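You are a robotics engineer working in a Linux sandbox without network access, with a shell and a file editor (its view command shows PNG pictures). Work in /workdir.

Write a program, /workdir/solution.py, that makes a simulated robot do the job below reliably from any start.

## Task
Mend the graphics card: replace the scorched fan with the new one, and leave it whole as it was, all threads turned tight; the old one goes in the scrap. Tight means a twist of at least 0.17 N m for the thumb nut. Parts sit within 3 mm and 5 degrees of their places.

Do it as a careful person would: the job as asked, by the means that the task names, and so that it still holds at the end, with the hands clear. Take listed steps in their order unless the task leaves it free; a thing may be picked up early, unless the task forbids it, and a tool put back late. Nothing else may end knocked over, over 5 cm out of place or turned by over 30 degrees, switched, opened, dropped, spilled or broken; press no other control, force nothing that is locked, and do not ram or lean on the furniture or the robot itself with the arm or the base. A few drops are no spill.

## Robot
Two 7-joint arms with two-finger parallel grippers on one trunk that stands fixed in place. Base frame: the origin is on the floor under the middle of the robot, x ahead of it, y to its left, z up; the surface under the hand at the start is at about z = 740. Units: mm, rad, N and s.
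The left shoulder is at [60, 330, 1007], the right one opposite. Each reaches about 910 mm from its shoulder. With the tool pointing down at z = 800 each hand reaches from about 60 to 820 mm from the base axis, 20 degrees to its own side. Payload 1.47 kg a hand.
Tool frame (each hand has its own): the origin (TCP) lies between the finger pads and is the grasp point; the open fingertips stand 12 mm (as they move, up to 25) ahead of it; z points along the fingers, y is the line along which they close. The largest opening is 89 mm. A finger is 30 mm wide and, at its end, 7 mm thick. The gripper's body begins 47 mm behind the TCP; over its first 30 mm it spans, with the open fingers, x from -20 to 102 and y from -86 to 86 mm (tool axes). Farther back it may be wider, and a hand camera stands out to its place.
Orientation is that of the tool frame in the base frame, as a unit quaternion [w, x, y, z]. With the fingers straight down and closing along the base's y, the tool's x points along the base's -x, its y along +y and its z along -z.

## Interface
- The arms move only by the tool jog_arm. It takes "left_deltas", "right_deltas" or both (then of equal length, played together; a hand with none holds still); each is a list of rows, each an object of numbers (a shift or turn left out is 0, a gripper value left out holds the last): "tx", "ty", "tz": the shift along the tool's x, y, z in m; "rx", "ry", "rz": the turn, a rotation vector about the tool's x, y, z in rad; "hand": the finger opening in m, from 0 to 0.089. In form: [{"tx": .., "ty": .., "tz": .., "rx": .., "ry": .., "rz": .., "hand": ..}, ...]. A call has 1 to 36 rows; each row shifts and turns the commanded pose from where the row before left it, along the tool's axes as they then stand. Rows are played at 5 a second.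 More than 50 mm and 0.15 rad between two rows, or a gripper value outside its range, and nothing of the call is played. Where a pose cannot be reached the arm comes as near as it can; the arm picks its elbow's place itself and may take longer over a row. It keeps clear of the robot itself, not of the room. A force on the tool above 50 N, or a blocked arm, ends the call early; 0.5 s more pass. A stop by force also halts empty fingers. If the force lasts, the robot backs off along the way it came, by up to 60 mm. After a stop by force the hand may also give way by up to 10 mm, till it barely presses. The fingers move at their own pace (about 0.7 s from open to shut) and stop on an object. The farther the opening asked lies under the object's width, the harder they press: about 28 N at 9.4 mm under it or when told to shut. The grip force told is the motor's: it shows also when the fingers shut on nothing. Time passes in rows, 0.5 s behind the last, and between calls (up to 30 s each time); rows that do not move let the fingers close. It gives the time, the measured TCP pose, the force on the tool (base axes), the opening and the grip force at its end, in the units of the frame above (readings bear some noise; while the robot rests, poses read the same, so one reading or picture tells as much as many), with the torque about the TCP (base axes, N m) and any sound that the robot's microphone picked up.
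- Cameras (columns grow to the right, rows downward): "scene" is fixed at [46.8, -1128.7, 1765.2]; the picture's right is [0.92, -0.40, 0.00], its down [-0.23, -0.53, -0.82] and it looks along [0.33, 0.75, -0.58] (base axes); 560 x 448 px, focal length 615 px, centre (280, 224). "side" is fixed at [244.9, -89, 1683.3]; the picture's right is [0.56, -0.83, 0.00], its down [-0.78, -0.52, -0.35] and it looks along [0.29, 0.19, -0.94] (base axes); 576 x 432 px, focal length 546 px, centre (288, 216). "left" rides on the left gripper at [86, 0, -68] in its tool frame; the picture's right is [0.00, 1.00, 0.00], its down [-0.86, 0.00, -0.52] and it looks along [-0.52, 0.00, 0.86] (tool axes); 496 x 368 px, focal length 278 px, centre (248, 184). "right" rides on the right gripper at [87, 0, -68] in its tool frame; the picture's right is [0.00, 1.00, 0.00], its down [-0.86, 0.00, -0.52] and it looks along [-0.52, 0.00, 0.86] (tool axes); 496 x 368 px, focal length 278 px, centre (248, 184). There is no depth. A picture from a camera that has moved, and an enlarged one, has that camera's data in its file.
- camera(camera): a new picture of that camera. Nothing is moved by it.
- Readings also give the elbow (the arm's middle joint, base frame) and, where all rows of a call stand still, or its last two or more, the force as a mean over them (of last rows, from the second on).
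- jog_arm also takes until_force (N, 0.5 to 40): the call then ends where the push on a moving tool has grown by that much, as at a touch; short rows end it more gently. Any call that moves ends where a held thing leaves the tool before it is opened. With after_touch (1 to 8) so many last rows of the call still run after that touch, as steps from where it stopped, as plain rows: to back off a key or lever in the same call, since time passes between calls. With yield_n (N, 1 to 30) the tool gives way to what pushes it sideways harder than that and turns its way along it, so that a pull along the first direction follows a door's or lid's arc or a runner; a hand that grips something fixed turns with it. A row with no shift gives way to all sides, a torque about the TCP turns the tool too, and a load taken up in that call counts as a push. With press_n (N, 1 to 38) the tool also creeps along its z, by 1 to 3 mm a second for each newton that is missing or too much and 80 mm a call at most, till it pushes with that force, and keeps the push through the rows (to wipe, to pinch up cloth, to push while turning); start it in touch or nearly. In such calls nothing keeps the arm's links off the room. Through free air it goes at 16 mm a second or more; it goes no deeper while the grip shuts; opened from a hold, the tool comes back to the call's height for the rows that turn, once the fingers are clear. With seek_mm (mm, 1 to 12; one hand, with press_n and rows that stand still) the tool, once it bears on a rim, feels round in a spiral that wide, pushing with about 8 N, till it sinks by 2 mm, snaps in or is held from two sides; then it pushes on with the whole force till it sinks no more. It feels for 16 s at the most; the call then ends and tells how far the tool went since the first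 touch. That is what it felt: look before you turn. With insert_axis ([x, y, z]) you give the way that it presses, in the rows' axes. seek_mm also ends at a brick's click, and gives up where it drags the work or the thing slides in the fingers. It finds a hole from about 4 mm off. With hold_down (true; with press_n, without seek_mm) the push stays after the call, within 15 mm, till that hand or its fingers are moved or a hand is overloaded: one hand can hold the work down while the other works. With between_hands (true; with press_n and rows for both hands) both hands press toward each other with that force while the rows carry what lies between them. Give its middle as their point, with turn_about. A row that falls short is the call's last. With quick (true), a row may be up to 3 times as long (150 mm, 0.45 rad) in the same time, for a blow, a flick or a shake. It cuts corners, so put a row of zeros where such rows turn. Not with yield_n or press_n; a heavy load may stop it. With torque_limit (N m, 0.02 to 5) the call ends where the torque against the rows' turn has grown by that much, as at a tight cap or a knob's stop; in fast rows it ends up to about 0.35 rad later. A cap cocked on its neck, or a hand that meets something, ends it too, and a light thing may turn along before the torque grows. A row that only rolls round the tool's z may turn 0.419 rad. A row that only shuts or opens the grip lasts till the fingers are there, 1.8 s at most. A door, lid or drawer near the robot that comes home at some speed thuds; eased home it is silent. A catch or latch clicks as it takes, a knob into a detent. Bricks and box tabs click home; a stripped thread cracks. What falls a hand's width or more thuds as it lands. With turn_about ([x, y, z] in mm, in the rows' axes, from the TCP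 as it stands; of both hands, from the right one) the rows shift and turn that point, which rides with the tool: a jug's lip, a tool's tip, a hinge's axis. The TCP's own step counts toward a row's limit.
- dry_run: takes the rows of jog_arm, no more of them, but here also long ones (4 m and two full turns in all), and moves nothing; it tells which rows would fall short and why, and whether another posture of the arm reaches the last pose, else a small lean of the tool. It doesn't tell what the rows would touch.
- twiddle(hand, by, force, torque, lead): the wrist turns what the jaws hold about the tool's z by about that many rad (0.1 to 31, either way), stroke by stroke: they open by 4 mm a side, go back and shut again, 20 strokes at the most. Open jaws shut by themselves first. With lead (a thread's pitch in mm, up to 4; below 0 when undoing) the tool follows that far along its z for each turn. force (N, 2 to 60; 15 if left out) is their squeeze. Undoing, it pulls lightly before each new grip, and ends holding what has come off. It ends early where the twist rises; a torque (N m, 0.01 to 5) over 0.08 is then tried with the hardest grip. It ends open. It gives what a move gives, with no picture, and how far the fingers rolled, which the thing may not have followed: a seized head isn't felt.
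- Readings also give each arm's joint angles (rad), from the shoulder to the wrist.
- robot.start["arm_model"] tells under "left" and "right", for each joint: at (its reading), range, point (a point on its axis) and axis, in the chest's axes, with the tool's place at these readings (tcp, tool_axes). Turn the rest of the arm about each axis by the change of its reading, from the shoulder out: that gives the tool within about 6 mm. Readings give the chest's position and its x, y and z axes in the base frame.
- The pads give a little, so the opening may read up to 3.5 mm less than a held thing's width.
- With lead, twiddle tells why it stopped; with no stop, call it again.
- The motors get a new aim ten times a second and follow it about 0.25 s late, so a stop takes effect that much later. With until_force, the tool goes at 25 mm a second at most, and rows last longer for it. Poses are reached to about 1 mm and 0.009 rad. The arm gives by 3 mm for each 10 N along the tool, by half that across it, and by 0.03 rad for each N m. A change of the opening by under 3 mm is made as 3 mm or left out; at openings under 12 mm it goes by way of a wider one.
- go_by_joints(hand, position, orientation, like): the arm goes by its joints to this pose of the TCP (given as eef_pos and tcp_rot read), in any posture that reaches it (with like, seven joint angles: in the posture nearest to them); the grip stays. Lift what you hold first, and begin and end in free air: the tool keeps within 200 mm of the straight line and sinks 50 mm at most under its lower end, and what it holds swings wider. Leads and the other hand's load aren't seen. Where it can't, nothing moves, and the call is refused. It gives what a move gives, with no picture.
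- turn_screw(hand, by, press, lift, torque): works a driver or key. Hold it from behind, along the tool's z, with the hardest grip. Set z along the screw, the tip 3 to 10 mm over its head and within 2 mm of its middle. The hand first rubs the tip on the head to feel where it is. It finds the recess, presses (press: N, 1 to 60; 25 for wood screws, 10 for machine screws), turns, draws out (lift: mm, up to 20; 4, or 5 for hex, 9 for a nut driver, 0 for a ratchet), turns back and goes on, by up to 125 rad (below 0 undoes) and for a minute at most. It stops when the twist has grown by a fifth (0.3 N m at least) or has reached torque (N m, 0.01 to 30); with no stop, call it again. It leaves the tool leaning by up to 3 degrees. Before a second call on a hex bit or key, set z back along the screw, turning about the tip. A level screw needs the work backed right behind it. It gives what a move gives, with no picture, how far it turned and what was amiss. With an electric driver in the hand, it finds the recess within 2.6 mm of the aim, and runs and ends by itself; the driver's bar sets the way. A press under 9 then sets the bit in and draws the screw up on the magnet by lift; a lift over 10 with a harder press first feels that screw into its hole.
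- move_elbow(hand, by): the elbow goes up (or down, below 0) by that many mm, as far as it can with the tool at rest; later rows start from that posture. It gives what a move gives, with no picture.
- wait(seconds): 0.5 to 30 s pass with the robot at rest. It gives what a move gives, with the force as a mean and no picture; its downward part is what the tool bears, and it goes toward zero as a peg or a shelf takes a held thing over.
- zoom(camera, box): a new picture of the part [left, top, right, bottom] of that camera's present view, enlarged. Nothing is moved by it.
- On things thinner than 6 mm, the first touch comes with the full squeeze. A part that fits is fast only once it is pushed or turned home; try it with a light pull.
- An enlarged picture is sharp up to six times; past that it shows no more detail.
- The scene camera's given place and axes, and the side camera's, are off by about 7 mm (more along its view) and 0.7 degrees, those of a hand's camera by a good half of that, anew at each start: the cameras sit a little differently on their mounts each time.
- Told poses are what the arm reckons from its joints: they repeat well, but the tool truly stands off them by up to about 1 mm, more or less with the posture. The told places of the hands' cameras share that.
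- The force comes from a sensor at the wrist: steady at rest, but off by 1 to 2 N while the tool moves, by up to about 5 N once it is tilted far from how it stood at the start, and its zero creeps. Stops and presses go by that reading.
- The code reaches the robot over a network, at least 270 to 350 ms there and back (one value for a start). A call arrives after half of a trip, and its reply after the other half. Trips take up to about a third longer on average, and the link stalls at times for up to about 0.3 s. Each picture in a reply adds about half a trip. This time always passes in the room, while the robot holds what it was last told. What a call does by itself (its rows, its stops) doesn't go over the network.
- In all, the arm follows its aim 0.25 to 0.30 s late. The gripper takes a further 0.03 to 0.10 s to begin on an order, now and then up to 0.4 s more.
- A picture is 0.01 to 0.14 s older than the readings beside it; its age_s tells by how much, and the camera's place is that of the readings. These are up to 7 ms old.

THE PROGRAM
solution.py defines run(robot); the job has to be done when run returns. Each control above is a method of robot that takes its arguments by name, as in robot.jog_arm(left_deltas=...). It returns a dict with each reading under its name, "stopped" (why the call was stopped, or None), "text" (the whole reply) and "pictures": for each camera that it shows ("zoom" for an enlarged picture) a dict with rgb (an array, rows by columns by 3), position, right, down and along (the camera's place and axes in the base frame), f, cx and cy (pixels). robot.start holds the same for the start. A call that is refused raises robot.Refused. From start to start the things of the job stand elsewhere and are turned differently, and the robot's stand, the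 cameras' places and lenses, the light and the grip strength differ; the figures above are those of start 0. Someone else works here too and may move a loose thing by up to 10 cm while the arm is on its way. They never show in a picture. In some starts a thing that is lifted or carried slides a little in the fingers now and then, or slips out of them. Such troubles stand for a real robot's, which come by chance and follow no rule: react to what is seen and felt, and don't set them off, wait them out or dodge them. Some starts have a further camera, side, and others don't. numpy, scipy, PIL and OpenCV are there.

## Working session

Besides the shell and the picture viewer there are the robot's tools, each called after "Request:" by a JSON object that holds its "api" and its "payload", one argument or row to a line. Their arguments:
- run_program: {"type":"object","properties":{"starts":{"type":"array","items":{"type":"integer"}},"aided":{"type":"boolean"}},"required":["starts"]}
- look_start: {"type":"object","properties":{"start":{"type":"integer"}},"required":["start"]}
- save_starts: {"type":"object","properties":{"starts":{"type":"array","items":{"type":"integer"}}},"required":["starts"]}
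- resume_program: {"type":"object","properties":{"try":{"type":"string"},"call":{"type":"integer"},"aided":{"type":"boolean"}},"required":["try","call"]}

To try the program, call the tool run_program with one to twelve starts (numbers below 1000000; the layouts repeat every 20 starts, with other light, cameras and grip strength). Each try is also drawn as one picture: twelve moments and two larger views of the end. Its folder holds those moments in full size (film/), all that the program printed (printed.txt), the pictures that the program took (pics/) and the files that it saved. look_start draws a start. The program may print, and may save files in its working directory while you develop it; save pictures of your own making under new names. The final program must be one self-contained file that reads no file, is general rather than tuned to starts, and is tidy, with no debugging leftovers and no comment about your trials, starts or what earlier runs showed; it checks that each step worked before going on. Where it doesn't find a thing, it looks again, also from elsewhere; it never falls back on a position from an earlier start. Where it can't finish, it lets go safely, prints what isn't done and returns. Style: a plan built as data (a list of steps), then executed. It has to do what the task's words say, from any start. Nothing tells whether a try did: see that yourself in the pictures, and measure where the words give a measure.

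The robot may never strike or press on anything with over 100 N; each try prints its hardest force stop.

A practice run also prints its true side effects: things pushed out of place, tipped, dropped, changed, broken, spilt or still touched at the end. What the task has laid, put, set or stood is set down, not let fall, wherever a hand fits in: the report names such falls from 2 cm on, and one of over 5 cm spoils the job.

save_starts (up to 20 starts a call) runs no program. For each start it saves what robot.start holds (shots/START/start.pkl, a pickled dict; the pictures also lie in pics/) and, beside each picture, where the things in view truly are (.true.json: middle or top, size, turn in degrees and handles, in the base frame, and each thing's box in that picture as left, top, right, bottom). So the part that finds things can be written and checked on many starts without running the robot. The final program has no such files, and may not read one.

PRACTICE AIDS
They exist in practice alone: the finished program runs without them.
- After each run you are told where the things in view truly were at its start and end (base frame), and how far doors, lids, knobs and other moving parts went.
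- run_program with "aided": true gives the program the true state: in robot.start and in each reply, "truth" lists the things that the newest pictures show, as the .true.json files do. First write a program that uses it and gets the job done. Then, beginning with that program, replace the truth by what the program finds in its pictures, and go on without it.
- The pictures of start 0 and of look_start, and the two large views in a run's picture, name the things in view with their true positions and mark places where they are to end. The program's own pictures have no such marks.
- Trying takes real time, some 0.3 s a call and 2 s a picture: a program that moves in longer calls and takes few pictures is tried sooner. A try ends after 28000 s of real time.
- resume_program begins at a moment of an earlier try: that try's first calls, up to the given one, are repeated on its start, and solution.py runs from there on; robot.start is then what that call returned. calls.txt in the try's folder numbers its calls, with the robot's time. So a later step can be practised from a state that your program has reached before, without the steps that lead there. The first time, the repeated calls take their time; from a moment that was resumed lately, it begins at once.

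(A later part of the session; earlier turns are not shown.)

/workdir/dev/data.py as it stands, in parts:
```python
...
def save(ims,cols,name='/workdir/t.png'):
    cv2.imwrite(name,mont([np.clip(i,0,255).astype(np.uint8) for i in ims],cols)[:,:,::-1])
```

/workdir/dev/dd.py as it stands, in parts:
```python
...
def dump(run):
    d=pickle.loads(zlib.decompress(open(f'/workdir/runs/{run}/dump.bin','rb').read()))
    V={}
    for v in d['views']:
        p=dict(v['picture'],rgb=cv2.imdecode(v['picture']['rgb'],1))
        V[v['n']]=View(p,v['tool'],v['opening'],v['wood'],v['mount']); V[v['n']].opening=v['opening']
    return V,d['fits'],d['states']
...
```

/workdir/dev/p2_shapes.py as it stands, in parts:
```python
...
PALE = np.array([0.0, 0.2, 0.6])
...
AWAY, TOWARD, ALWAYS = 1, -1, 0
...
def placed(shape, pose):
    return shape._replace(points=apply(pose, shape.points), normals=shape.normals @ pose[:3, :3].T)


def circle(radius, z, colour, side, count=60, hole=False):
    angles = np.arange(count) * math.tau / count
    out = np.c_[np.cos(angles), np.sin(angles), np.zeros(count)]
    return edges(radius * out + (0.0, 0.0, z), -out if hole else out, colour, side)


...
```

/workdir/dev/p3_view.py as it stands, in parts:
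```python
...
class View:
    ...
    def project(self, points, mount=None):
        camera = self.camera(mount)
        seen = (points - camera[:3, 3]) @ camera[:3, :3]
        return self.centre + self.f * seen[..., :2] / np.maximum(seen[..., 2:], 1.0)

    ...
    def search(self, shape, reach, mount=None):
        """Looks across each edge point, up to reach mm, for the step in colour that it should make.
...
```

```bash
cd /workdir/dev; cat p6_job.py
```

```text
# ---------------------------------------------------------------- the job

TABLE = 740.0
OVERVIEWS = [(520, 260), (490, -10), (620, 140)]
FURTHER_OVERVIEWS = [(400, 100), (410, 330), (640, 330), (600, -130)]
CALIBRATION_VIEWS = [(0.0, 230, -10), (-1.3, 150, 20), (0.0, 112, 35), (1.3, 150, 20)]    # heading, height, back
STROKE = 0.415      # the fingers may turn a nut this far each way before they meet the shroud's grip
PROBES = [(0, 0), (1, 0), (-1, 0), (0, 1), (0, -1), (2, 0), (-2, 0), (1, 1), (-1, -1), (1, -1), (-1, 1)]
TIGHT = 0.25        # N m


class Part:
    """A part of the card. `place` is 'card', 'table', 'hand', 'tray' or 'lost'."""

    def __init__(self, name, kind, seat, place):
        self.name, self.kind, self.seat, self.place = name, kind, seat, place
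        self.at = None


class Job:
    def __init__(self, robot):
        self.robot, self.arm = robot, Arm(robot)
        self.table, self.mount = TABLE, np.zeros(6)
        self.wood = self.room = self.free = self.card = self.tray = self.held = self.hold = None
        self.parts = {part.name: part for part in (
            Part('near nut', NUT, moved(0, -STUD_AT, NUT_SEAT), 'card'),
            Part('far nut', NUT, moved(0, STUD_AT, NUT_SEAT), 'card'),
            Part('shroud', SHROUD, moved(0, 0, SHROUD_SEAT), 'card'),
            Part('old fan', OLD_FAN, moved(-FAN_AT, 0, FAN_SEAT), 'card'),
            Part('new fan', NEW_FAN, moved(-FAN_AT, 0, FAN_SEAT), 'table'))}

    # ------------------------------------------------------------ moving about

    def travel(self, goal):
        """Goes to goal with the fingertips, and what they hold, above the card on the way."""
        hang = TIP + 5 + (self.held.kind.tips if self.held else 5)
        height = self.table + CARD_TOP + hang
        if self.arm.aim[2, 3] < height - 1:
            self.arm.glide(raised(self.arm.aim, height - self.arm.aim[2, 3]), 10)
        self.arm.fly(raised(goal, max(0.0, height - goal[2, 3])), floor=height - 3)
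        if goal[2, 3] < height:
            self.arm.glide(goal, 10)

    def hover(self, tool, up, back):
        """Goes above a working pose and a little back from it, so that the camera sees it steeply."""
        heading = yaw_of(tool)
        self.travel(shifted(tool, (-back * math.cos(heading), -back * math.sin(heading), up)))

    def unease(self, tool):
        """Zero where the hand has room and reach to spare, more where it has not."""
        return max(0.0, 20 - self.room.clearance(tool)) + 2 * max(0.0, 20 - self.arm.spare_reach(tool))

    @staticmethod
    def grasp(kind, at, heading, pitch=0.0):
        """The tool's pose for holding a part."""
        behind = min(8.0, 30 * pitch)
        z = at[2, 3] + kind.tips + (15 - behind) * math.sin(pitch)
        return pointing(at[0, 3], at[1, 3], z, heading, pitch) @ moved(behind, 0, -TIP)

    def best_heading(self, kind, at, pitch=0.0):
        """The easiest way to turn the hand for a round part, and what it costs."""
        away = math.atan2(at[1, 3] - self.arm.shoulder[1], at[0, 3] - self.arm.shoulder[0])
        return min((self.unease(self.grasp(kind, at, away + turn, pitch)) + 4 * abs(turn - 0.1), away + turn)
                   for turn in np.arange(-1.9, 1.95, 0.2))[::-1]

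    def best_pitch(self, kind, *places):
        """The least lean of the hand with which it gets to a round part in all these places."""
        return min((sum(self.best_heading(kind, at, pitch)[1] for at in places) + 40 * pitch, pitch)
                   for pitch in np.arange(0.0, 0.46, 0.05))[1]

    def across(self, at):
        """The heading at which the fingers close along the card or the shroud."""
        return wrapped(yaw_of(at) + math.pi / 2)

    # ------------------------------------------------------------ looking

    def view(self):
        picture = self.arm.call('camera', camera='left')['pictures']['left']
        if self.wood is None:
            self.wood = wood_colour(np.asarray(picture['rgb'], np.float32))
        return View(picture, self.arm.at, self.arm.width, self.wood, self.mount)

    def close_view(self, point, size):
        """An enlarged picture of size mm round a point."""
        whole = self.last_view
        middle = whole.project(point) + 0.5
        half = whole.f * size / 2 / np.linalg.norm(point - whole.camera()[:3, 3])
        box = [int(round(v)) for v in (*(middle - half), *(middle + half))]
        picture = self.arm.call('zoom', camera='left', box=box)['pictures']['zoom']
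        return View(picture, self.arm.at, self.arm.width, self.wood, self.mount)

    def overview(self, places):
        views = []
        for x, y in places:
            self.travel(pointing(x, y, self.table + 320, 0.0, 0.5))
            views.append(self.view())
        return views

    def on_card(self, name):
        return self.parts[name].place == 'card'

    def spot_card(self, views):
        if self.on_card('shroud'):
            bias = 0.0
            at, score = match(SHROUD_LOOK, views, self.table + SHROUD_SEAT, bias, self.card_yaw())
        else:
            at, score = match(BARE_CARD_LOOK, views, self.table, 0.0, self.card_yaw())
        if score < 0.6:
            return False
        known, self.card = self.card, level(at[0, 3], at[1, 3], self.table, yaw_of(at))
        if known is None:
            brown = from_above(views, self.table + FAN_SEAT + 10)['brown'].sum(0)
            left, right = (brown[cells_of(disc(34, x), self.card)].mean() for x in (-FAN_AT, FAN_AT))
            self.card = self.card @ level(0, 0, 0, 0.0 if left > right else math.pi)
        return True

    def card_yaw(self):
        return 0.0 if self.card is None else yaw_of(self.card)

    def spot_tray(self, views):
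        at, score = match(TRAY_LOOK, views, self.table)
        if score > 0.6:
            self.tray = at
        return score > 0.6

    def spot_part(self, part, views):
        bias = -1.0 * cells_of(oblong(200, 100), self.card)
        for other in self.parts.values():
            if other is not part and other.kind is part.kind and other.place == 'table':
                bias -= cells_of(disc(15), other.at)
        if part.at is not None:
            bias -= np.linalg.norm(GRID - part.at[:2, 3], axis=2) / 1500
        at, score = match(part.kind.look, views, self.table, bias, 0.0 if part.at is None else yaw_of(part.at))
        if score > 0.55:
            part.at, part.place = at, 'table'
        return score > 0.55

    def survey(self):
        """Looks over the table for everything that the job needs, from more places if something is missing."""
        self.arm.set_opening(0)
        views = []
        for places in (OVERVIEWS, FURTHER_OVERVIEWS):
            views += self.overview(places)
            missing = [] if self.spot_card(views) else ['card']
            missing += [] if self.spot_tray(views) else ['tray']
            if 'card' not in missing:
                missing += [part.name for part in self.parts.values()
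                            if part.place in ('table', 'lost') and not self.spot_part(part, views)]
            if not missing:
                break
        else:
            raise Setback('not found: ' + ', '.join(missing))
        self.free = bare_wood(views, self.table)
        if self.room is None:
            self.room = Room(self.free, self.table)

    def card_edges(self):
        if self.on_card('shroud'):
            return placed(SHROUD_EDGES, moved(z=SHROUD_SEAT))
        good_fan = placed(FAN_EDGES, moved(FAN_AT, 0, FAN_SEAT))
        if self.on_card('old fan'):
            return joined(good_fan, placed(circle(16.4, 20.5, PALE, ALWAYS), moved(-FAN_AT, 0, FAN_SEAT)))
        if self.on_card('new fan'):
            hub = circle(16.4, 20.5, PALE, ALWAYS)
            return joined(*(placed(hub, moved(x, 0, FAN_SEAT)) for x in (-FAN_AT, FAN_AT)))
        return joined(good_fan, placed(STUB_EDGES, moved(-FAN_AT)))

    def measure(self, what, shape, view, guess, freedom, reach=6.0, support=0.5):
        found = fit(shape, [view], guess, freedom, reach)
        LOG('measure', what, np.round(found.pose[:3, 3], 2), round(math.degrees(yaw_of(found.pose)), 2), 'd', np.round(found.pose[:3, 3] - guess[:3, 3], 2), round(found.support, 2), found.count)
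        if found.support < support or found.count < 12:
            raise Setback(f'the {what} is not where it was')
        return found.pose

    def measure_card(self, view):
        self.card = self.measure('card', self.card_edges(), view, self.card, ON_A_PLANE)

    def measure_part(self, part, view, guess, reach=6.0):
        freedom = ON_A_PLANE if part.kind is SHROUD else ROUND_ON_A_PLANE
        return self.measure(part.name, part.kind.edges, view, guess, freedom, reach)

    # ------------------------------------------------------------ handling

    def take(self, part, at, tool):
        """Closes the fingers on a part, and notes how it lies in them."""
        self.arm.glide(raised(tool, 24), 12)
        if self.arm.feel(tool, 4, 4) and self.arm.at[2, 3] > tool[2, 3] + 2.5:
            raise Setback(f'the fingers met something on the way to the {part.name}')
        self.arm.set_opening(0)
        self.check_width(part)
        if part.place == 'table':
            at = self.measure_part(part, self.view(), at)
        self.held, self.hold = part, np.linalg.inv(self.arm.at) @ at
        LOG('hold', part.name, np.round(self.hold[:3, 3], 2), self.arm.width)
        part.place = 'hand'

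    def check_width(self, part):
        least, most = part.kind.width
        if not least < self.arm.width < most:
            raise Setback(f'the {part.name} is not in the fingers')

    def pick_up(self, part, pitch=0.0):
        def grasp():
            heading = self.across(part.at) if part.kind is SHROUD else self.best_heading(part.kind, part.at, pitch)[0]
            return self.grasp(part.kind, part.at, heading, pitch)

        self.arm.set_opening(part.kind.opening)
        self.hover(grasp(), 70, 30)
        part.at = self.measure_part(part, self.view(), part.at, 10)
        self.take(part, part.at, grasp())

    def lift_off(self, by):
        """Draws the held part straight up."""
        if self.arm.feel(raised(self.arm.aim, by), 2.5, 6):
            raise Setback(f'the {self.held.name} does not come off')
        self.check_width(self.held)

    def tool_for(self, at, heading=None):
        """The tool's pose that brings the held part to a pose; a round part may be turned to suit the heading."""
        tool = at @ np.linalg.inv(self.hold)
        if heading is None:
            return tool
        return at @ level(0, 0, 0, heading - yaw_of(tool)) @ np.linalg.inv(self.hold)

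    def let_go(self, place):
        part = self.held
        part.at, part.place = self.arm.at @ self.hold, place
        self.held = None
        self.arm.set_opening(part.kind.opening)

    def set_down(self, tool, place):
        """Lowers the held part till it stands, and lets go."""
        self.travel(raised(tool, 12))
        self.check_width(self.held)
        touched = self.arm.feel(raised(tool, -5), 1.2)
        if touched and self.arm.at[2, 3] > tool[2, 3] + 4:
            touched = self.arm.feel(raised(tool, -5), 1.2)
        LOG('set down', self.held.name, touched, round(self.arm.at[2, 3] - tool[2, 3], 2))
        if not touched or self.arm.at[2, 3] > tool[2, 3] + 6:
            raise Setback(f'the {self.held.name} did not come to stand')
        self.let_go(place)

    def free_spot(self, kind, near, keep_clear=None):
        """The nearest place on bare table where a nut or the shroud can be laid and taken up again."""
        free = self.free & ~cells_of(oblong(225, 130), self.card) & ~cells_of(oblong(135, 135), self.tray)
        outlines = {id(NUT): disc(25), id(SHROUD): oblong(210, 108), id(NEW_FAN): disc(46), id(OLD_FAN): disc(46)}
        for part in self.parts.values():
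            if part.place == 'table':
                free &= ~cells_of(outlines[id(part.kind)], part.at)
        if keep_clear is not None:
            free &= ~cells_of(oblong(220, 118), keep_clear)
        best = (np.inf, None)
        for margin in (18, 8):
            region = oblong(206 + 2 * margin, 104 + 2 * margin) if kind is SHROUD else disc(26 + margin)
            for heading in np.arange(-1.6, 1.65, 0.2) if kind is SHROUD else (-0.3,):
                shape = stencil(region, heading - math.pi / 2, 75).astype(np.float32)
                fits = cv2.filter2D(free.astype(np.float32), -1, shape, borderType=cv2.BORDER_CONSTANT) > shape.sum() - 0.5
                spots = GRID[::4, ::4][fits[::4, ::4]]
                costs = np.linalg.norm(spots - near[:2, 3], axis=1) + np.maximum(0, self.room.front + 80 - spots[:, 0])
                costs += 10 * (18 - margin) + (30 * abs(heading - self.across(self.card)) if kind is SHROUD else 0)
                for index in np.argsort(costs):
                    if costs[index] >= best[0]:
                        break
                    at = level(*spots[index], self.table, heading - math.pi / 2)
                    cost = costs[index] + 10 * self.unease(self.grasp(kind, at, heading))
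                    if cost < best[0]:
                        best = cost, at
        if best[1] is None:
            raise Setback('there is no room on the table')
        return best[1]

    def seat(self, at, heading, depth, spacing, pace):
        """Lowers the held part over its pin till it lies at `at`; on the pin's top it stands `depth` higher."""
        tool = self.tool_for(at, heading)
        for x, y in PROBES:
            goal = shifted(tool, apply(level(0, 0, 0, yaw_of(tool)), (x * spacing, y * spacing, 0)))
            self.arm.glide(raised(goal, depth + 3), 6)
            self.check_width(self.held)
            touched = self.arm.feel(raised(goal, -3), pace)
            short = self.arm.at[2, 3] - goal[2, 3]
            LOG('probe', self.held.name, (x, y), touched, round(short, 2), np.round(self.arm.at[:2, 3] - goal[:2, 3], 2), self.arm.reply['left_wrist_force'])
            if short < 0.3 * depth:
                if not touched:
                    raise Setback(f'there is nothing under the {self.held.name}')
                return
            self.arm.glide(raised(self.arm.aim, depth + 3 - short), 4)
        raise Setback(f'the {self.held.name} does not go on')

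    def touch_top(self, at, heading):
        """How far above the expected height the shut fingertips meet a flat top."""
        tool = pointing(at[0, 3], at[1, 3], at[2, 3] + TIP, heading)
        self.travel(raised(tool, 15))
        self.arm.set_opening(0)
        if not self.arm.feel(raised(tool, -12), 1.0):
            raise Setback('the fingertips met nothing')
        LOG('touch', round(self.arm.at[2, 3] - tool[2, 3], 2), self.arm.reply['left_wrist_force'])
        return self.arm.at[2, 3] - tool[2, 3]

    # ------------------------------------------------------------ threads

    def straddle(self, stud, way):
        """Brings the open fingers down round a nut on its stud, at the start of a stroke (way 1 tightens)."""
        tool = pointing(stud[0, 3], stud[1, 3], self.table + NUT_SEAT + TIP + (6.5 if way > 0 else 8.5),
                        self.across(self.card) + way * STROKE)
        if self.arm.aim[2, 3] > tool[2, 3] + 12:
            self.arm.glide(raised(tool, 20), 12)
            if self.arm.feel(tool, 4, 4):
                raise Setback('the fingers met something on the way to the nut')
        else:
            self.arm.glide(tool, 4)

    @staticmethod
    def stroke(way, push=0.0):
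        """Rows that grip and turn the nut, and rows that let go and turn back."""
        down, up = ([{'tz': push / 1000}], [{'tz': -push / 1000}]) if push else ([], [])
        return ([grip_row(0)] + down + [{'rz': way * STROKE}] * 2 + [{}],
                [grip_row(30)] + up + [{'rz': -way * STROKE}] * 2 + [{}])

    def spin(self, way, strokes, push=0.0):
        forth, back = self.stroke(way, push)
        at_once = 36 // len(forth + back)
        for done in range(0, strokes, at_once):
            if self.arm.play((forth + back) * min(at_once, strokes - done)):
                raise Setback('the fingers were stopped at the nut')

    def on_thread(self, nut):
        """Pulls lightly at the gripped nut; tells whether the thread holds it."""
        self.check_width(nut)
        self.arm.play([{}] * 3)
        before = self.arm.lift_force()
        self.arm.play([{'tz': -0.002}, {}, {}, {}, {}])
        pull = before - self.arm.lift_force()
        LOG('pull', round(pull, 2), self.arm.width, np.round(self.arm.at[:3, 3] - self.arm.aim[:3, 3], 2))
        self.arm.play([{'tz': 0.002}])
        return pull > 1.2

    # ------------------------------------------------------------ the steps

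    def park_idle_arm(self):
        start = pose_in(self.arm.reply, 'right')
        rows = rows_between(start, shifted(start, np.array([380, -330, self.table + 310]) - start[:3, 3]), 40)
        if self.arm.call('jog_arm', right_deltas=rows)['stopped']:
            raise Setback('the right arm was stopped')

    def find_card(self):
        self.arm.set_opening(0)
        self.arm.fly(pointing(*OVERVIEWS[0], self.table + 320, 0.0, 0.5), branch=1 if self.arm.joints[1] > 0 else -1)
        views = [self.view()]
        for place in OVERVIEWS[1:] + FURTHER_OVERVIEWS:
            views += self.overview([place])
            if self.spot_card(views):
                return
        raise Setback('the card was not found')

    def calibrate(self):
        """Finds the hand camera's true place from views of the shroud, and the table's height by touch."""
        views = []
        for heading, height, back in CALIBRATION_VIEWS:
            self.hover(pointing(*self.card[:3, 3], heading - 0.3), height, back)
            views.append(self.view())
        if not self.spot_card(views[-1:]):
            raise Setback('the card is not where it was')
        for touched in (False, True):
            found = fit(self.card_edges(), views, self.card, ON_A_PLANE, 12, (5, 5, 8, 3, 3, 3))
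            LOG('calib', np.round(found.mount, 2), np.round(found.pose[:3, 3], 2), round(found.support, 2))
            if found.support < 0.6:
                raise Setback('the views of the card do not agree')
            self.card = found.pose
            if not touched:
                higher = self.touch_top(raised(self.card, CARD_TOP), self.across(self.card))
                self.card, self.table = raised(self.card, higher), self.table + higher
        self.mount = found.mount

    def take_off_nut(self, name):
        nut = self.parts[name]
        spot = self.free_spot(NUT, self.card @ nut.seat, self.free_spot(SHROUD, self.card))
        self.arm.set_opening(30)
        self.hover(self.grasp(NUT, self.card @ nut.seat, self.across(self.card)), 35, 25)
        view = self.view()
        self.measure_card(view)
        stud = self.measure_part(nut, view, self.card @ nut.seat, 3)
        self.straddle(stud, -1)
        self.spin(-1, 40)
        forth, back = self.stroke(-1)
        for _ in range(10):
            self.arm.play(forth)
            if not self.on_thread(nut):
                break
            self.arm.play(back)
            self.spin(-1, 1)
        else:
            raise Setback(f'the {name} does not come loose')
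        self.held, nut.place = nut, 'hand'
        self.hold = np.linalg.inv(self.arm.at) @ raised(stud, THREAD_TOP - NUT_SEAT)
        self.lift_off(13)
        self.set_down(self.tool_for(spot, self.best_heading(NUT, spot)[0]), 'table')

    def take_off_shroud(self):
        shroud = self.parts['shroud']
        self.arm.set_opening(SHROUD.opening)
        self.hover(self.grasp(SHROUD, self.card @ shroud.seat, self.across(self.card)), 60, 20)
        self.measure_card(self.view())
        spot = self.free_spot(SHROUD, self.card)
        at = self.card @ shroud.seat
        self.take(shroud, at, self.grasp(SHROUD, at, self.across(self.card)))
        self.lift_off(36)
        self.set_down(self.tool_for(spot), 'table')

    def scrap_old_fan(self):
        fan = self.parts['old fan']
        pitch = self.best_pitch(OLD_FAN, self.card @ fan.seat, self.tray)
        heading = self.best_heading(OLD_FAN, self.card @ fan.seat, pitch)[0]
        self.arm.set_opening(OLD_FAN.opening)
        self.hover(self.grasp(OLD_FAN, self.card @ moved(0, 0, FAN_SEAT), self.across(self.card)), 70, 20)
        self.measure_card(self.view())
        at = self.card @ fan.seat
        tool = self.grasp(OLD_FAN, at, heading, pitch)
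        self.hover(tool, 40, 0)
        self.take(fan, at, tool)
        self.lift_off(14)
        heading = self.best_heading(OLD_FAN, self.tray, pitch)[0]
        self.hover(self.tool_for(raised(self.tray, TRAY_FLOOR), heading), 65, 50)
        seen = self.tray
        if not self.spot_tray([self.view()]):
            LOG('tray not seen')
        LOG('tray', np.round(self.tray[:3, 3] - seen[:3, 3]))
        self.set_down(self.tool_for(raised(self.tray, TRAY_FLOOR), heading), 'tray')

    def fit_new_fan(self):
        fan = self.parts['new fan']
        pitch = self.best_pitch(NEW_FAN, fan.at, self.card @ fan.seat)
        self.pick_up(fan, pitch)
        heading = self.best_heading(NEW_FAN, self.card @ fan.seat, pitch)[0]
        self.hover(self.tool_for(self.card @ fan.seat, heading), 40, 45)
        view = self.view()
        self.measure_part(fan, view, self.arm.at @ self.hold)
        self.measure_card(view)
        stub = self.measure('stub', STUB_EDGES, view, self.card @ moved(-FAN_AT), ROUND_ON_A_PLANE, 2)
        self.travel(raised(self.tool_for(raised(stub, FAN_SEAT), heading), 20))
        self.seat(raised(stub, FAN_SEAT), heading, 9, 0.9, 0.8)
        self.let_go('card')

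    def refit_shroud(self):
        shroud = self.parts['shroud']
        self.pick_up(shroud)
        self.hover(self.tool_for(self.card @ shroud.seat), 42, 20)
        view = self.view()
        self.measure_part(shroud, view, self.arm.at @ self.hold)
        self.measure_card(view)
        self.arm.glide(raised(self.tool_for(self.card @ shroud.seat), 40), 10)
        self.seat(self.card @ shroud.seat, None, 16.5, 1.4, 1.0)
        self.let_go('card')

    def refit_nut(self, name):
        nut = self.parts[name]
        self.pick_up(nut)
        heading = self.across(self.card) + STROKE
        self.hover(self.tool_for(self.card @ nut.seat, heading), 28, 25)
        view = self.last_view = self.view()
        self.measure_part(nut, view, self.arm.at @ self.hold)
        self.measure_card(view)
        stud = self.card @ nut.seat
        self.close_view(raised(stud, 7)[:3, 3], 40)
        self.arm.glide(raised(self.tool_for(stud, heading), 24), 10)
        self.seat(raised(stud, THREAD_TOP - NUT_SEAT), heading, 8.3, 0.8, 0.6)
        stud = raised(self.arm.at @ self.hold, NUT_SEAT - THREAD_TOP)
        self.let_go('card')
        self.straddle(stud, 1)
        self.spin(1, 6, 0.6)
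        forth, back = self.stroke(1)
        self.arm.play(forth)
        if not self.on_thread(nut):
            raise Setback(f'the {name} did not take the thread')
        self.arm.play(back)
        self.spin(1, 28)
        for count in range(20):
            start = self.arm.aim
            stopped = self.arm.play(forth, torque_limit=0.1)
            LOG('run down', count, stopped, self.arm.reply['stopped'], self.arm.reply['left_ft_torque'])
            if stopped:
                break
            self.arm.play(back)
        self.arm.set_opening(30)
        self.arm.glide(start @ moved(turn=(0, 0, STROKE - 0.35)))
        reply = self.arm.call('twiddle', hand='left', by=0.7, lead=0.8, torque=TIGHT)
        LOG('twiddle', reply['stopped'], reply['text'][-300:])
        self.arm.aim = self.arm.at
        self.touch_top(raised(stud, 16), self.across(self.card))

    def withdraw(self):
        self.travel(pointing(*OVERVIEWS[0], self.table + 320, 0.0, 0.5))
        self.view()
```

```bash
cd /workdir; grep -v "^[0-9]" runs/019_start0/log.txt | cut -c1-230; cat dev/data.py; ls runs | tail -30
```

```text
   [0 0s] STEP move the idle arm out of the way
   [1 3s] STEP find the card
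      truth card 506 137 769 y-100 t0; shro 508 136 784 y-100 t0; fan 545 372 750 y153 t0; fan 499 89 778 y-100 t0; nut 466 143 794 y-100 t0; nut 549 128 794 y-100 t0; old 516 182 778 y-100 t0
      truth card 506 137 769 y-100 t0; shro 508 136 784 y-100 t0; fan 545 372 750 y153 t0; fan 499 89 778 y-100 t0; nut 466 143 794 y-100 t0; nut 549 128 794 y-100 t0; old 516 182 778 y-100 t0; tray 550 -98 750 y-72 t0
   [6 14s] STEP find where the hand camera sits
      truth card 506 137 769 y-100 t0; shro 508 136 784 y-100 t0; fan 545 372 750 y153 t0; fan 499 89 778 y-100 t0; nut 466 143 794 y-100 t0; nut 549 128 794 y-100 t0; old 516 182 778 y-100 t0; tray 550 -98 750 y-72 t0
      truth card 506 137 769 y-100 t0; shro 508 136 784 y-100 t0; fan 545 372 750 y153 t0; fan 499 89 778 y-100 t0; nut 466 143 794 y-100 t0; nut 549 128 794 y-100 t0; old 516 182 778 y-100 t0; tray 550 -98 750 y-72 t0
      truth card 506 137 769 y-100 t0; shro 508 136 784 y-100 t0; fan 545 372 750 y153 t0; fan 499 89 778 y-100 t0; nut 466 143 794 y-100 t0; nut 549 128 794 y-100 t0; old 516 182 778 y-100 t0; tray 550 -98 750 y-72 t0
      truth card 506 137 769 y-100 t0; shro 508 136 784 y-100 t0; fan 545 372 750 y153 t0; fan 499 89 778 y-100 t0; nut 466 143 794 y-100 t0; nut 549 128 794 y-100 t0; old 516 182 778 y-100 t0; tray 550 -98 750 y-72 t0
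   [14 26s] calib [-0.53  3.18  2.31  1.09  1.26 -1.22] [507.38 135.64 740.  ] 0.75
   [17 36s] touch 0.0 [0.2, 0.3, 0.9]
   [17 36s] calib [-0.53  3.17  2.31  1.09  1.25 -1.19] [507.38 135.64 740.  ] 0.75
   [17 36s] STEP find the new fan, the scrap tray and free table
      truth card 506 137 769 y-100 t0; shro 508 136 784 y-100 t0; fan 545 372 750 y153 t0; fan 499 89 778 y-100 t0; nut 466 143 794 y-100 t0; nut 549 128 794 y-100 t0; old 516 182 778 y-100 t0
      truth card 506 137 769 y-100 t0; shro 508 136 784 y-100 t0; fan 545 372 750 y153 t0; fan 499 89 778 y-100 t0; nut 466 143 794 y-100 t0; nut 549 128 794 y-100 t0; old 516 182 778 y-100 t0; tray 550 -98 750 y-72 t0
      truth card 506 137 769 y-100 t0; shro 508 136 784 y-100 t0; fan 545 372 750 y153 t0; fan 499 89 778 y-100 t0; nut 466 143 794 y-100 t0; nut 549 128 794 y-100 t0; old 516 182 778 y-100 t0
   [25 46s] STEP take off the near thumb nut
      truth card 506 137 769 y-100 t0; shro 508 136 784 y-100 t0; fan 545 372 750 y153 t0; fan 499 89 778 y-100 t0; nut 466 143 794 y-100 t0; nut 549 128 794 y-100 t0; old 516 182 778 y-100 t0; tray 550 -98 750 y-72 t0
   [28 53s] measure card [507.33 135.59 740.  ] -99.77 d [-0.67 -0.41  0.  ] 0.9 72
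   [28 53s] measure near nut [466.01 142.74 786.  ] -99.77 d [ 0.08  0.02 -0.  ] 1.0 33
   [43 164s] pull 6.28 22.0 [-0.51 -0.04 -2.  ]
   [49 175s] pull 4.65 22.4 [-0.51  0.26 -1.7 ]
   [55 186s] pull 3.14 22.4 [-0.41  0.76 -1.8 ]
   [61 197s] pull 4.55 22.4 [-0.31  0.46 -1.4 ]
   [67 208s] pull 0.29 22.4 [-0.31  0.46  0.1 ]
   [73 220s] set down near nut True -0.1
   [74 222s] STEP take off the far thumb nut
      truth card 504 139 769 y-98 t0; shro 506 137 784 y-97 t0; fan 545 372 750 y153 t0; fan 500 92 778 y-98 t0; nut 399 157 748 y-88 t0; nut 548 132 794 y-97 t0; old 512 185 778 y-99 t0; tray 550 -98 750 y-72 t0
   [78 228s] measure card [505.49 137.17 740.  ] -96.53 d [-1.84  1.58  0.  ] 0.95 97
   [78 228s] measure far nut [547.02 132.38 786.  ] -96.53 d [-0.19 -0.01 -0.  ] 0.82 27
   [93 337s] pull 5.42 22.4 [-0.72  0.22 -2.  ]
   [99 348s] pull 5.03 22.4 [-0.22  0.42 -2.  ]
   [105 359s] pull 2.84 22.4 [-0.42  0.42 -1.8 ]
   [111 371s] pull 4.91 22.4 [ 0.18  0.52 -1.9 ]
   [117 382s] pull -0.08 22.4 [ 0.18  0.52 -0.8 ]
   [123 394s] set down far nut True -0.3
   [124 395s] STEP take off the shroud
      truth card 503 140 769 y-98 t0; shro 505 138 784 y-98 t0; fan 545 372 750 y153 t0; fan 498 93 778 y-99 t0; nut 399 157 748 y-88 t0; nut 567 285 748 y-66 t0; old 512 186 778 y-99 t0; tray 550 -98 750 y-72 t0
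   [128 401s] measure card [504.39 138.19 740.  ] -97.66 d [-1.1   1.02  0.  ] 0.97 109
   [131 407s] hold shroud [-0.28  0.14 47.29] 12.9
   [136 420s] set down shroud True -0.1
   [137 421s] STEP put the scorched fan in the scrap
      truth card 503 140 769 y-98 t0; shro 633 100 758 y-101 t0; fan 545 372 750 y153 t0; fan 498 93 778 y-99 t0; nut 399 157 748 y-88 t0; nut 567 285 748 y-66 t0; old 512 186 778 y-99 t0; tray 550 -98 750 y-72 t0
   [141 427s] measure card [504.13 138.94 740.01] -98.56 d [-0.26  0.75  0.  ] 0.8 167
   [145 434s] hold old fan [ 0.07 -0.05 36.3 ] 32.9
      truth card 503 140 769 y-98 t0; shro 633 100 758 y-101 t0; fan 545 372 750 y153 t0; fan 498 93 778 y-99 t0; nut 399 157 748 y-88 t0; nut 567 285 748 y-66 t0; old 510 -69 819 y-123 t0; tray 550 -98 750 y-72 t0
   [149 439s] tray not seen
   [149 439s] tray [0. 0. 0.]
   [152 447s] set down old fan True -0.1
   [153 449s] STEP fit the new fan
      truth card 503 140 769 y-98 t0; shro 633 100 758 y-101 t0; fan 545 372 750 y153 t0; fan 498 93 778 y-99 t0; nut 399 157 748 y-88 t0; nut 567 285 748 y-66 t0; old 551 -98 754 y-123 t0
   [157 455s] measure new fan [544.62 372.19 740.  ] -0.0 d [ 0.62  0.19 -0.  ] 0.93 140
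      truth card 503 140 769 y-98 t0; shro 633 100 758 y-101 t0; fan 545 372 750 y153 t0; fan 498 93 778 y-99 t0; nut 399 157 748 y-88 t0; nut 567 285 748 y-66 t0; old 551 -98 754 y-123 t0
   [161 461s] measure new fan [544.09 371.91 740.  ] -0.0 d [-0.53 -0.28  0.  ] 0.8 71
   [161 461s] hold new fan [-0.08 -0.2  36.  ] 32.9
      truth card 503 140 769 y-98 t0; shro 633 100 758 y-101 t0; fan 467 195 818 y131 t0; fan 498 93 778 y-99 t0; nut 399 157 748 y-88 t0; nut 567 285 748 y-66 t0; old 551 -98 754 y-123 t0; tray 550 -98 750 y-72 t0
   [164 466s] measure new fan [469.64 194.52 807.4 ] -22.37 d [ 3.35 -0.39  0.  ] 0.29 26
import json,glob,cv2,numpy as np
def load(path):
    d=json.load(open(path.replace('.png','.json')))
    d['rgb']=cv2.imread(path)[:,:,::-1].copy()
    return d
def survey(s,run='015'):
    fs=sorted(glob.glob(f'/workdir/runs/{run}_start{s}/pics/*left.png'))[1:]
    t=json.load(open(f'/workdir/runs/{run}_start{s}/truth.json'))
    return [load(f) for f in fs], list(t.values())
def get(t,name):
    return [x for x in t if x['name']==name]
def mont(ims,cols):
    h=max(i.shape[0] for i in ims); w=max(i.shape[1] for i in ims)
    rows=(len(ims)+cols-1)//cols
    o=np.zeros((rows*h,cols*w,3),np.uint8)
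    for k,i in enumerate(ims):
        if i.ndim==2: i=np.dstack([i]*3)
        o[k//cols*h:k//cols*h+i.shape[0],k%cols*w:k%cols*w+i.shape[1]]=i
    return o
def save(ims,cols,name='/workdir/t.png'):
    cv2.imwrite(name,mont([np.clip(i,0,255).astype(np.uint8) for i in ims],cols)[:,:,::-1])
002_start0
003_start0
004_start0
005_start0
006_start0
007_start0
008_start0
009_start0
010_start0
011_start0
012_start0
013_start0
014_start0
015_start20
015_start21
015_start22
015_start23
015_start24
015_start25
015_start26
015_start27
015_start28
015_start29
016_start0
017_start0
018_start0
019_start0
```

```bash
cd /workdir/dev; python3 dd.py 019_start0 2 1.6 149 157 161 164
```

```text
states {0: 0, 1: 1, 6: 2, 17: 3, 25: 4, 74: 5, 124: 6, 137: 7, 153: 8}
```

View /workdir/t.png

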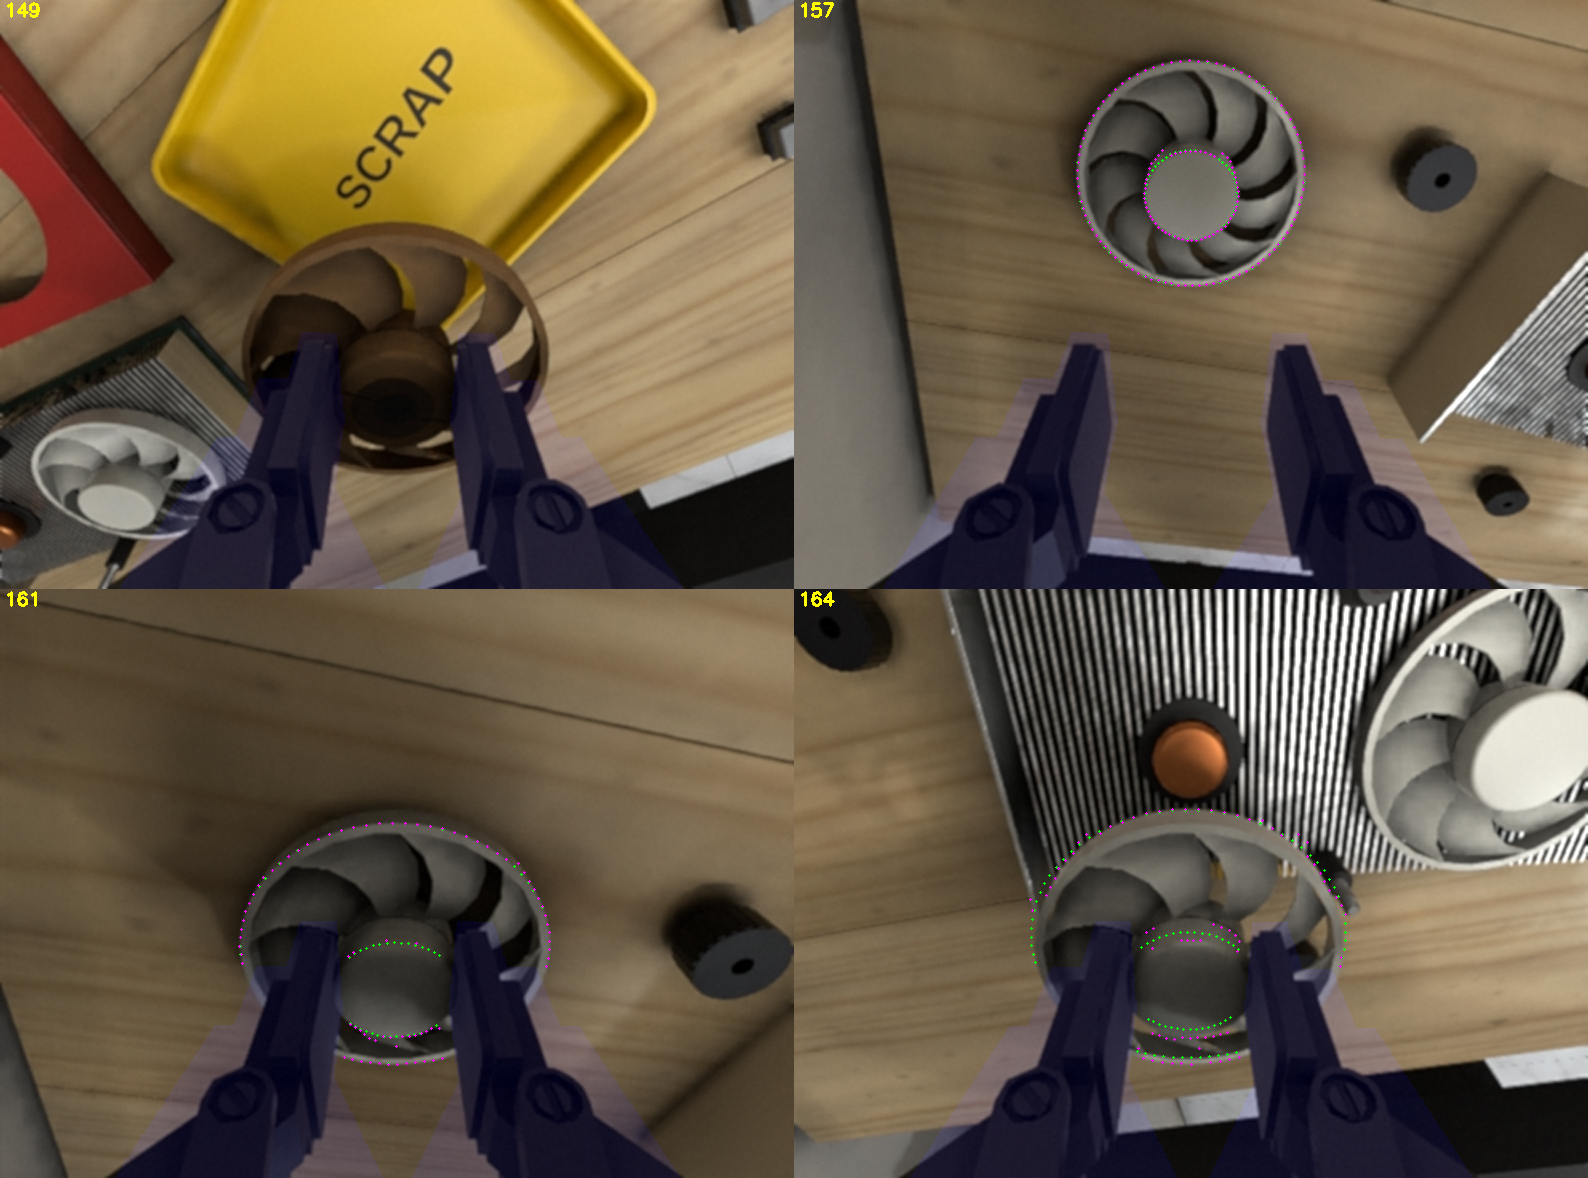

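```bash
cd /workdir/dev; cat > o3.py <<'E'
from dd import *
V,F,S=dump('019_start0')
for f in F:
    if f['n'][0]>=157: print(f['n'],f['guess'][:3,3],f['result'][0][:3,3],f['result'][1:3])
f157=[f for f in F if f['n']==[157]][0]['result'][0]
g164=[f for f in F if f['n']==[164]][0]['guess']
f161=[f for f in F if f['n']==[161]][0]['result'][0]
for n,pose in ((157,f157),(161,f161),(164,g164)):
    v=V[n]
    for nm,sh in (('inner',circle(40.5,9.5,PALE,ALWAYS,90,hole=True)),('outer',circle(42.4,9.5,PALE,ALWAYS,90)),('hub',circle(16.4,20.5,PALE,ALWAYS,90))):
        s=placed(sh,pose); seen,hit,px,nn=v.search(s,1.5)
        d=((px-v.project(s.points))*nn).sum(1)
        print(n,nm,seen.sum(),hit.sum(),' '.join('%.1f'%x if h else '.' for x,h,a in zip(d,hit,seen) if a))
ims=[cv2.resize(V[n].rgb[110:320,140:360]*np.float32([140,120,90])*1.5,None,fx=3.6,fy=3.6,interpolation=cv2.INTER_CUBIC) for n in (161,164)]
save(ims,2)
E
python3 o3.py
```

```text
[157] [544. 372. 740.] [544.62 372.19 740.  ] (np.float64(0.9333333333333333), 140)
[161] [544.62 372.19 740.  ] [544.09 371.91 740.  ] (np.float64(0.797752808988764), 71)
[164] [466.29 194.92 807.4 ] [469.64 194.52 807.4 ] (np.float64(0.2857142857142857), 26)
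157 inner 90 90 0.6 0.5 1.6 1.1 0.8 0.7 0.9 0.8 0.6 0.6 0.8 0.7 1.6 1.1 1.2 0.9 0.7 0.9 1.1 0.8 0.8 0.9 1.8 0.6 0.8 0.9 0.8 0.7 0.9 0.9 0.8 0.6 0.9 0.9 0.7 0.8 1.0 0.9 0.8 0.9 0.8 0.7 0.6 0.9 0.9 0.9 0.8 1.1 1.1 0.9 0.7 0.7 1.0 0.8 0.8 1.0 0.9 0.8 0.9 0.9 0.7 0.4 0.8 1.0 0.8 0.8 1.0 0.9 0.7 0.8 0.8 0.5 1.8 0.9 1.1 0.9 0.7 0.9 0.9 0.6 0.6 0.6 1.6 0.9 0.9 0.9 0.8 0.6 0.8 0.7
157 outer 90 90 -0.0 0.0 -0.0 0.0 0.0 -0.0 0.0 0.0 0.1 0.0 0.0 0.0 0.1 -0.1 -0.0 -0.1 -0.1 -0.0 0.0 -0.0 -0.0 0.0 -0.0 -0.0 -0.1 0.0 -0.1 -0.1 -0.2 -0.1 -0.2 -0.1 -0.2 -0.1 -0.2 -0.2 -0.2 -0.2 -0.1 -0.1 -0.1 -0.1 0.0 -0.1 -0.1 -0.2 -0.1 -0.2 -0.0 -0.1 -0.1 -0.1 -0.1 -0.1 -0.1 -0.1 -0.1 -0.1 -0.0 -0.0 -0.1 -0.0 -0.1 -0.0 -0.1 -0.0 -0.0 -0.1 -0.1 -0.2 -0.1 -0.2 -0.1 -0.1 -0.1 -0.1 -0.0 -0.1 -0.1 -0.0 -0.2 -0.1 -0.1 -0.1 -0.1 -0.1 -0.0 -0.0 -0.1 0.0
157 hub 90 90 -0.1 -0.2 -0.4 -0.3 -0.4 -0.3 -0.2 -0.2 -0.2 -0.2 -0.4 -0.3 1.9 1.7 1.7 1.8 1.4 1.1 0.7 0.5 0.4 0.2 0.1 0.1 0.2 0.2 0.1 0.1 0.1 0.0 -0.0 0.0 0.0 0.0 -0.0 0.1 0.1 0.1 -0.1 -0.1 -0.1 -0.1 -0.1 -0.0 -0.1 -0.0 0.2 0.2 0.2 0.3 0.2 0.0 0.0 -0.0 -0.1 -0.1 -0.0 -0.1 0.0 0.2 0.2 0.2 0.2 0.1 0.2 0.2 0.2 0.1 0.0 0.1 0.3 0.4 0.4 0.2 0.2 0.2 0.2 0.6 0.8 1.1 1.6 1.9 1.9 1.9 1.9 -0.1 -0.1 -0.0 0.0 -0.0
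161 inner 59 59 0.4 0.4 1.4 0.6 0.4 0.4 0.6 0.6 0.3 0.5 0.6 0.5 1.3 0.7 0.8 0.6 0.4 0.6 0.7 0.5 0.4 0.7 1.0 0.4 0.5 0.7 0.3 0.6 0.7 0.6 0.4 0.6 0.6 0.5 0.6 0.7 0.6 0.5 0.5 0.7 0.6 1.7 0.7 0.7 0.6 0.4 0.6 0.7 0.4 0.3 0.6 1.6 0.6 0.7 0.6 0.6 0.3 0.5 0.5
161 outer 59 59 -0.0 0.1 0.0 0.0 0.0 0.0 0.0 0.0 0.1 -0.0 0.0 -0.1 -0.0 -0.1 -0.0 0.4 0.2 0.1 0.0 0.0 0.0 0.0 -0.0 0.1 -0.0 -0.0 -0.1 -0.0 -0.0 0.1 0.0 0.0 0.1 0.1 0.0 0.0 0.0 0.0 0.1 -0.0 0.0 -0.0 -0.1 0.1 -0.0 0.0 0.1 0.0 0.1 0.2 0.7 1.2 -0.0 -0.0 0.0 0.0 0.1 -0.0 0.1
161 hub 49 29 . . . . 0.6 . . 0.2 . . . . 0.3 . -0.1 0.1 0.0 0.2 0.3 0.6 1.1 1.4 1.5 0.1 0.1 0.1 0.2 0.1 0.0 0.0 0.2 0.3 0.2 0.2 0.2 0.1 0.0 0.0 . . -0.1 . . . . . . . 0.5
164 inner 59 58 0.3 0.2 1.5 0.4 0.3 0.3 0.4 0.4 0.2 0.3 0.4 . 1.1 0.4 0.5 0.4 0.4 0.6 1.0 0.4 0.4 0.6 0.9 0.4 0.5 0.7 0.5 0.8 0.8 0.8 0.6 0.8 0.8 0.7 0.8 0.8 0.8 0.8 0.8 1.0 0.9 0.7 0.8 0.9 0.8 0.6 0.8 0.9 0.8 0.5 0.6 1.3 1.0 1.2 0.5 0.4 0.2 0.4 0.4
164 outer 60 43 0.0 0.1 -0.0 0.0 0.1 0.1 0.1 0.1 0.1 -0.0 0.1 0.1 . 1.4 1.3 0.8 0.6 0.3 0.1 . . . . . . . . -0.3 -0.3 -0.3 -0.2 -0.3 -0.2 -0.2 -0.3 -0.3 -0.3 -0.3 -0.3 -0.3 -0.3 -0.5 . . . . 1.4 1.1 0.9 0.1 0.5 1.0 1.4 1.5 . . . . -0.1 0.1
164 hub 50 36 0.9 0.8 0.7 0.7 0.8 0.8 . . . . 0.8 1.1 1.4 1.1 0.2 . . 1.9 1.7 1.2 1.0 1.0 1.1 1.4 1.5 1.6 1.8 2.0 2.0 -0.2 0.2 0.3 0.4 0.5 0.6 0.8 1.2 1.6 1.9 1.9 . . . 1.6 . . . . . 1.0
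```

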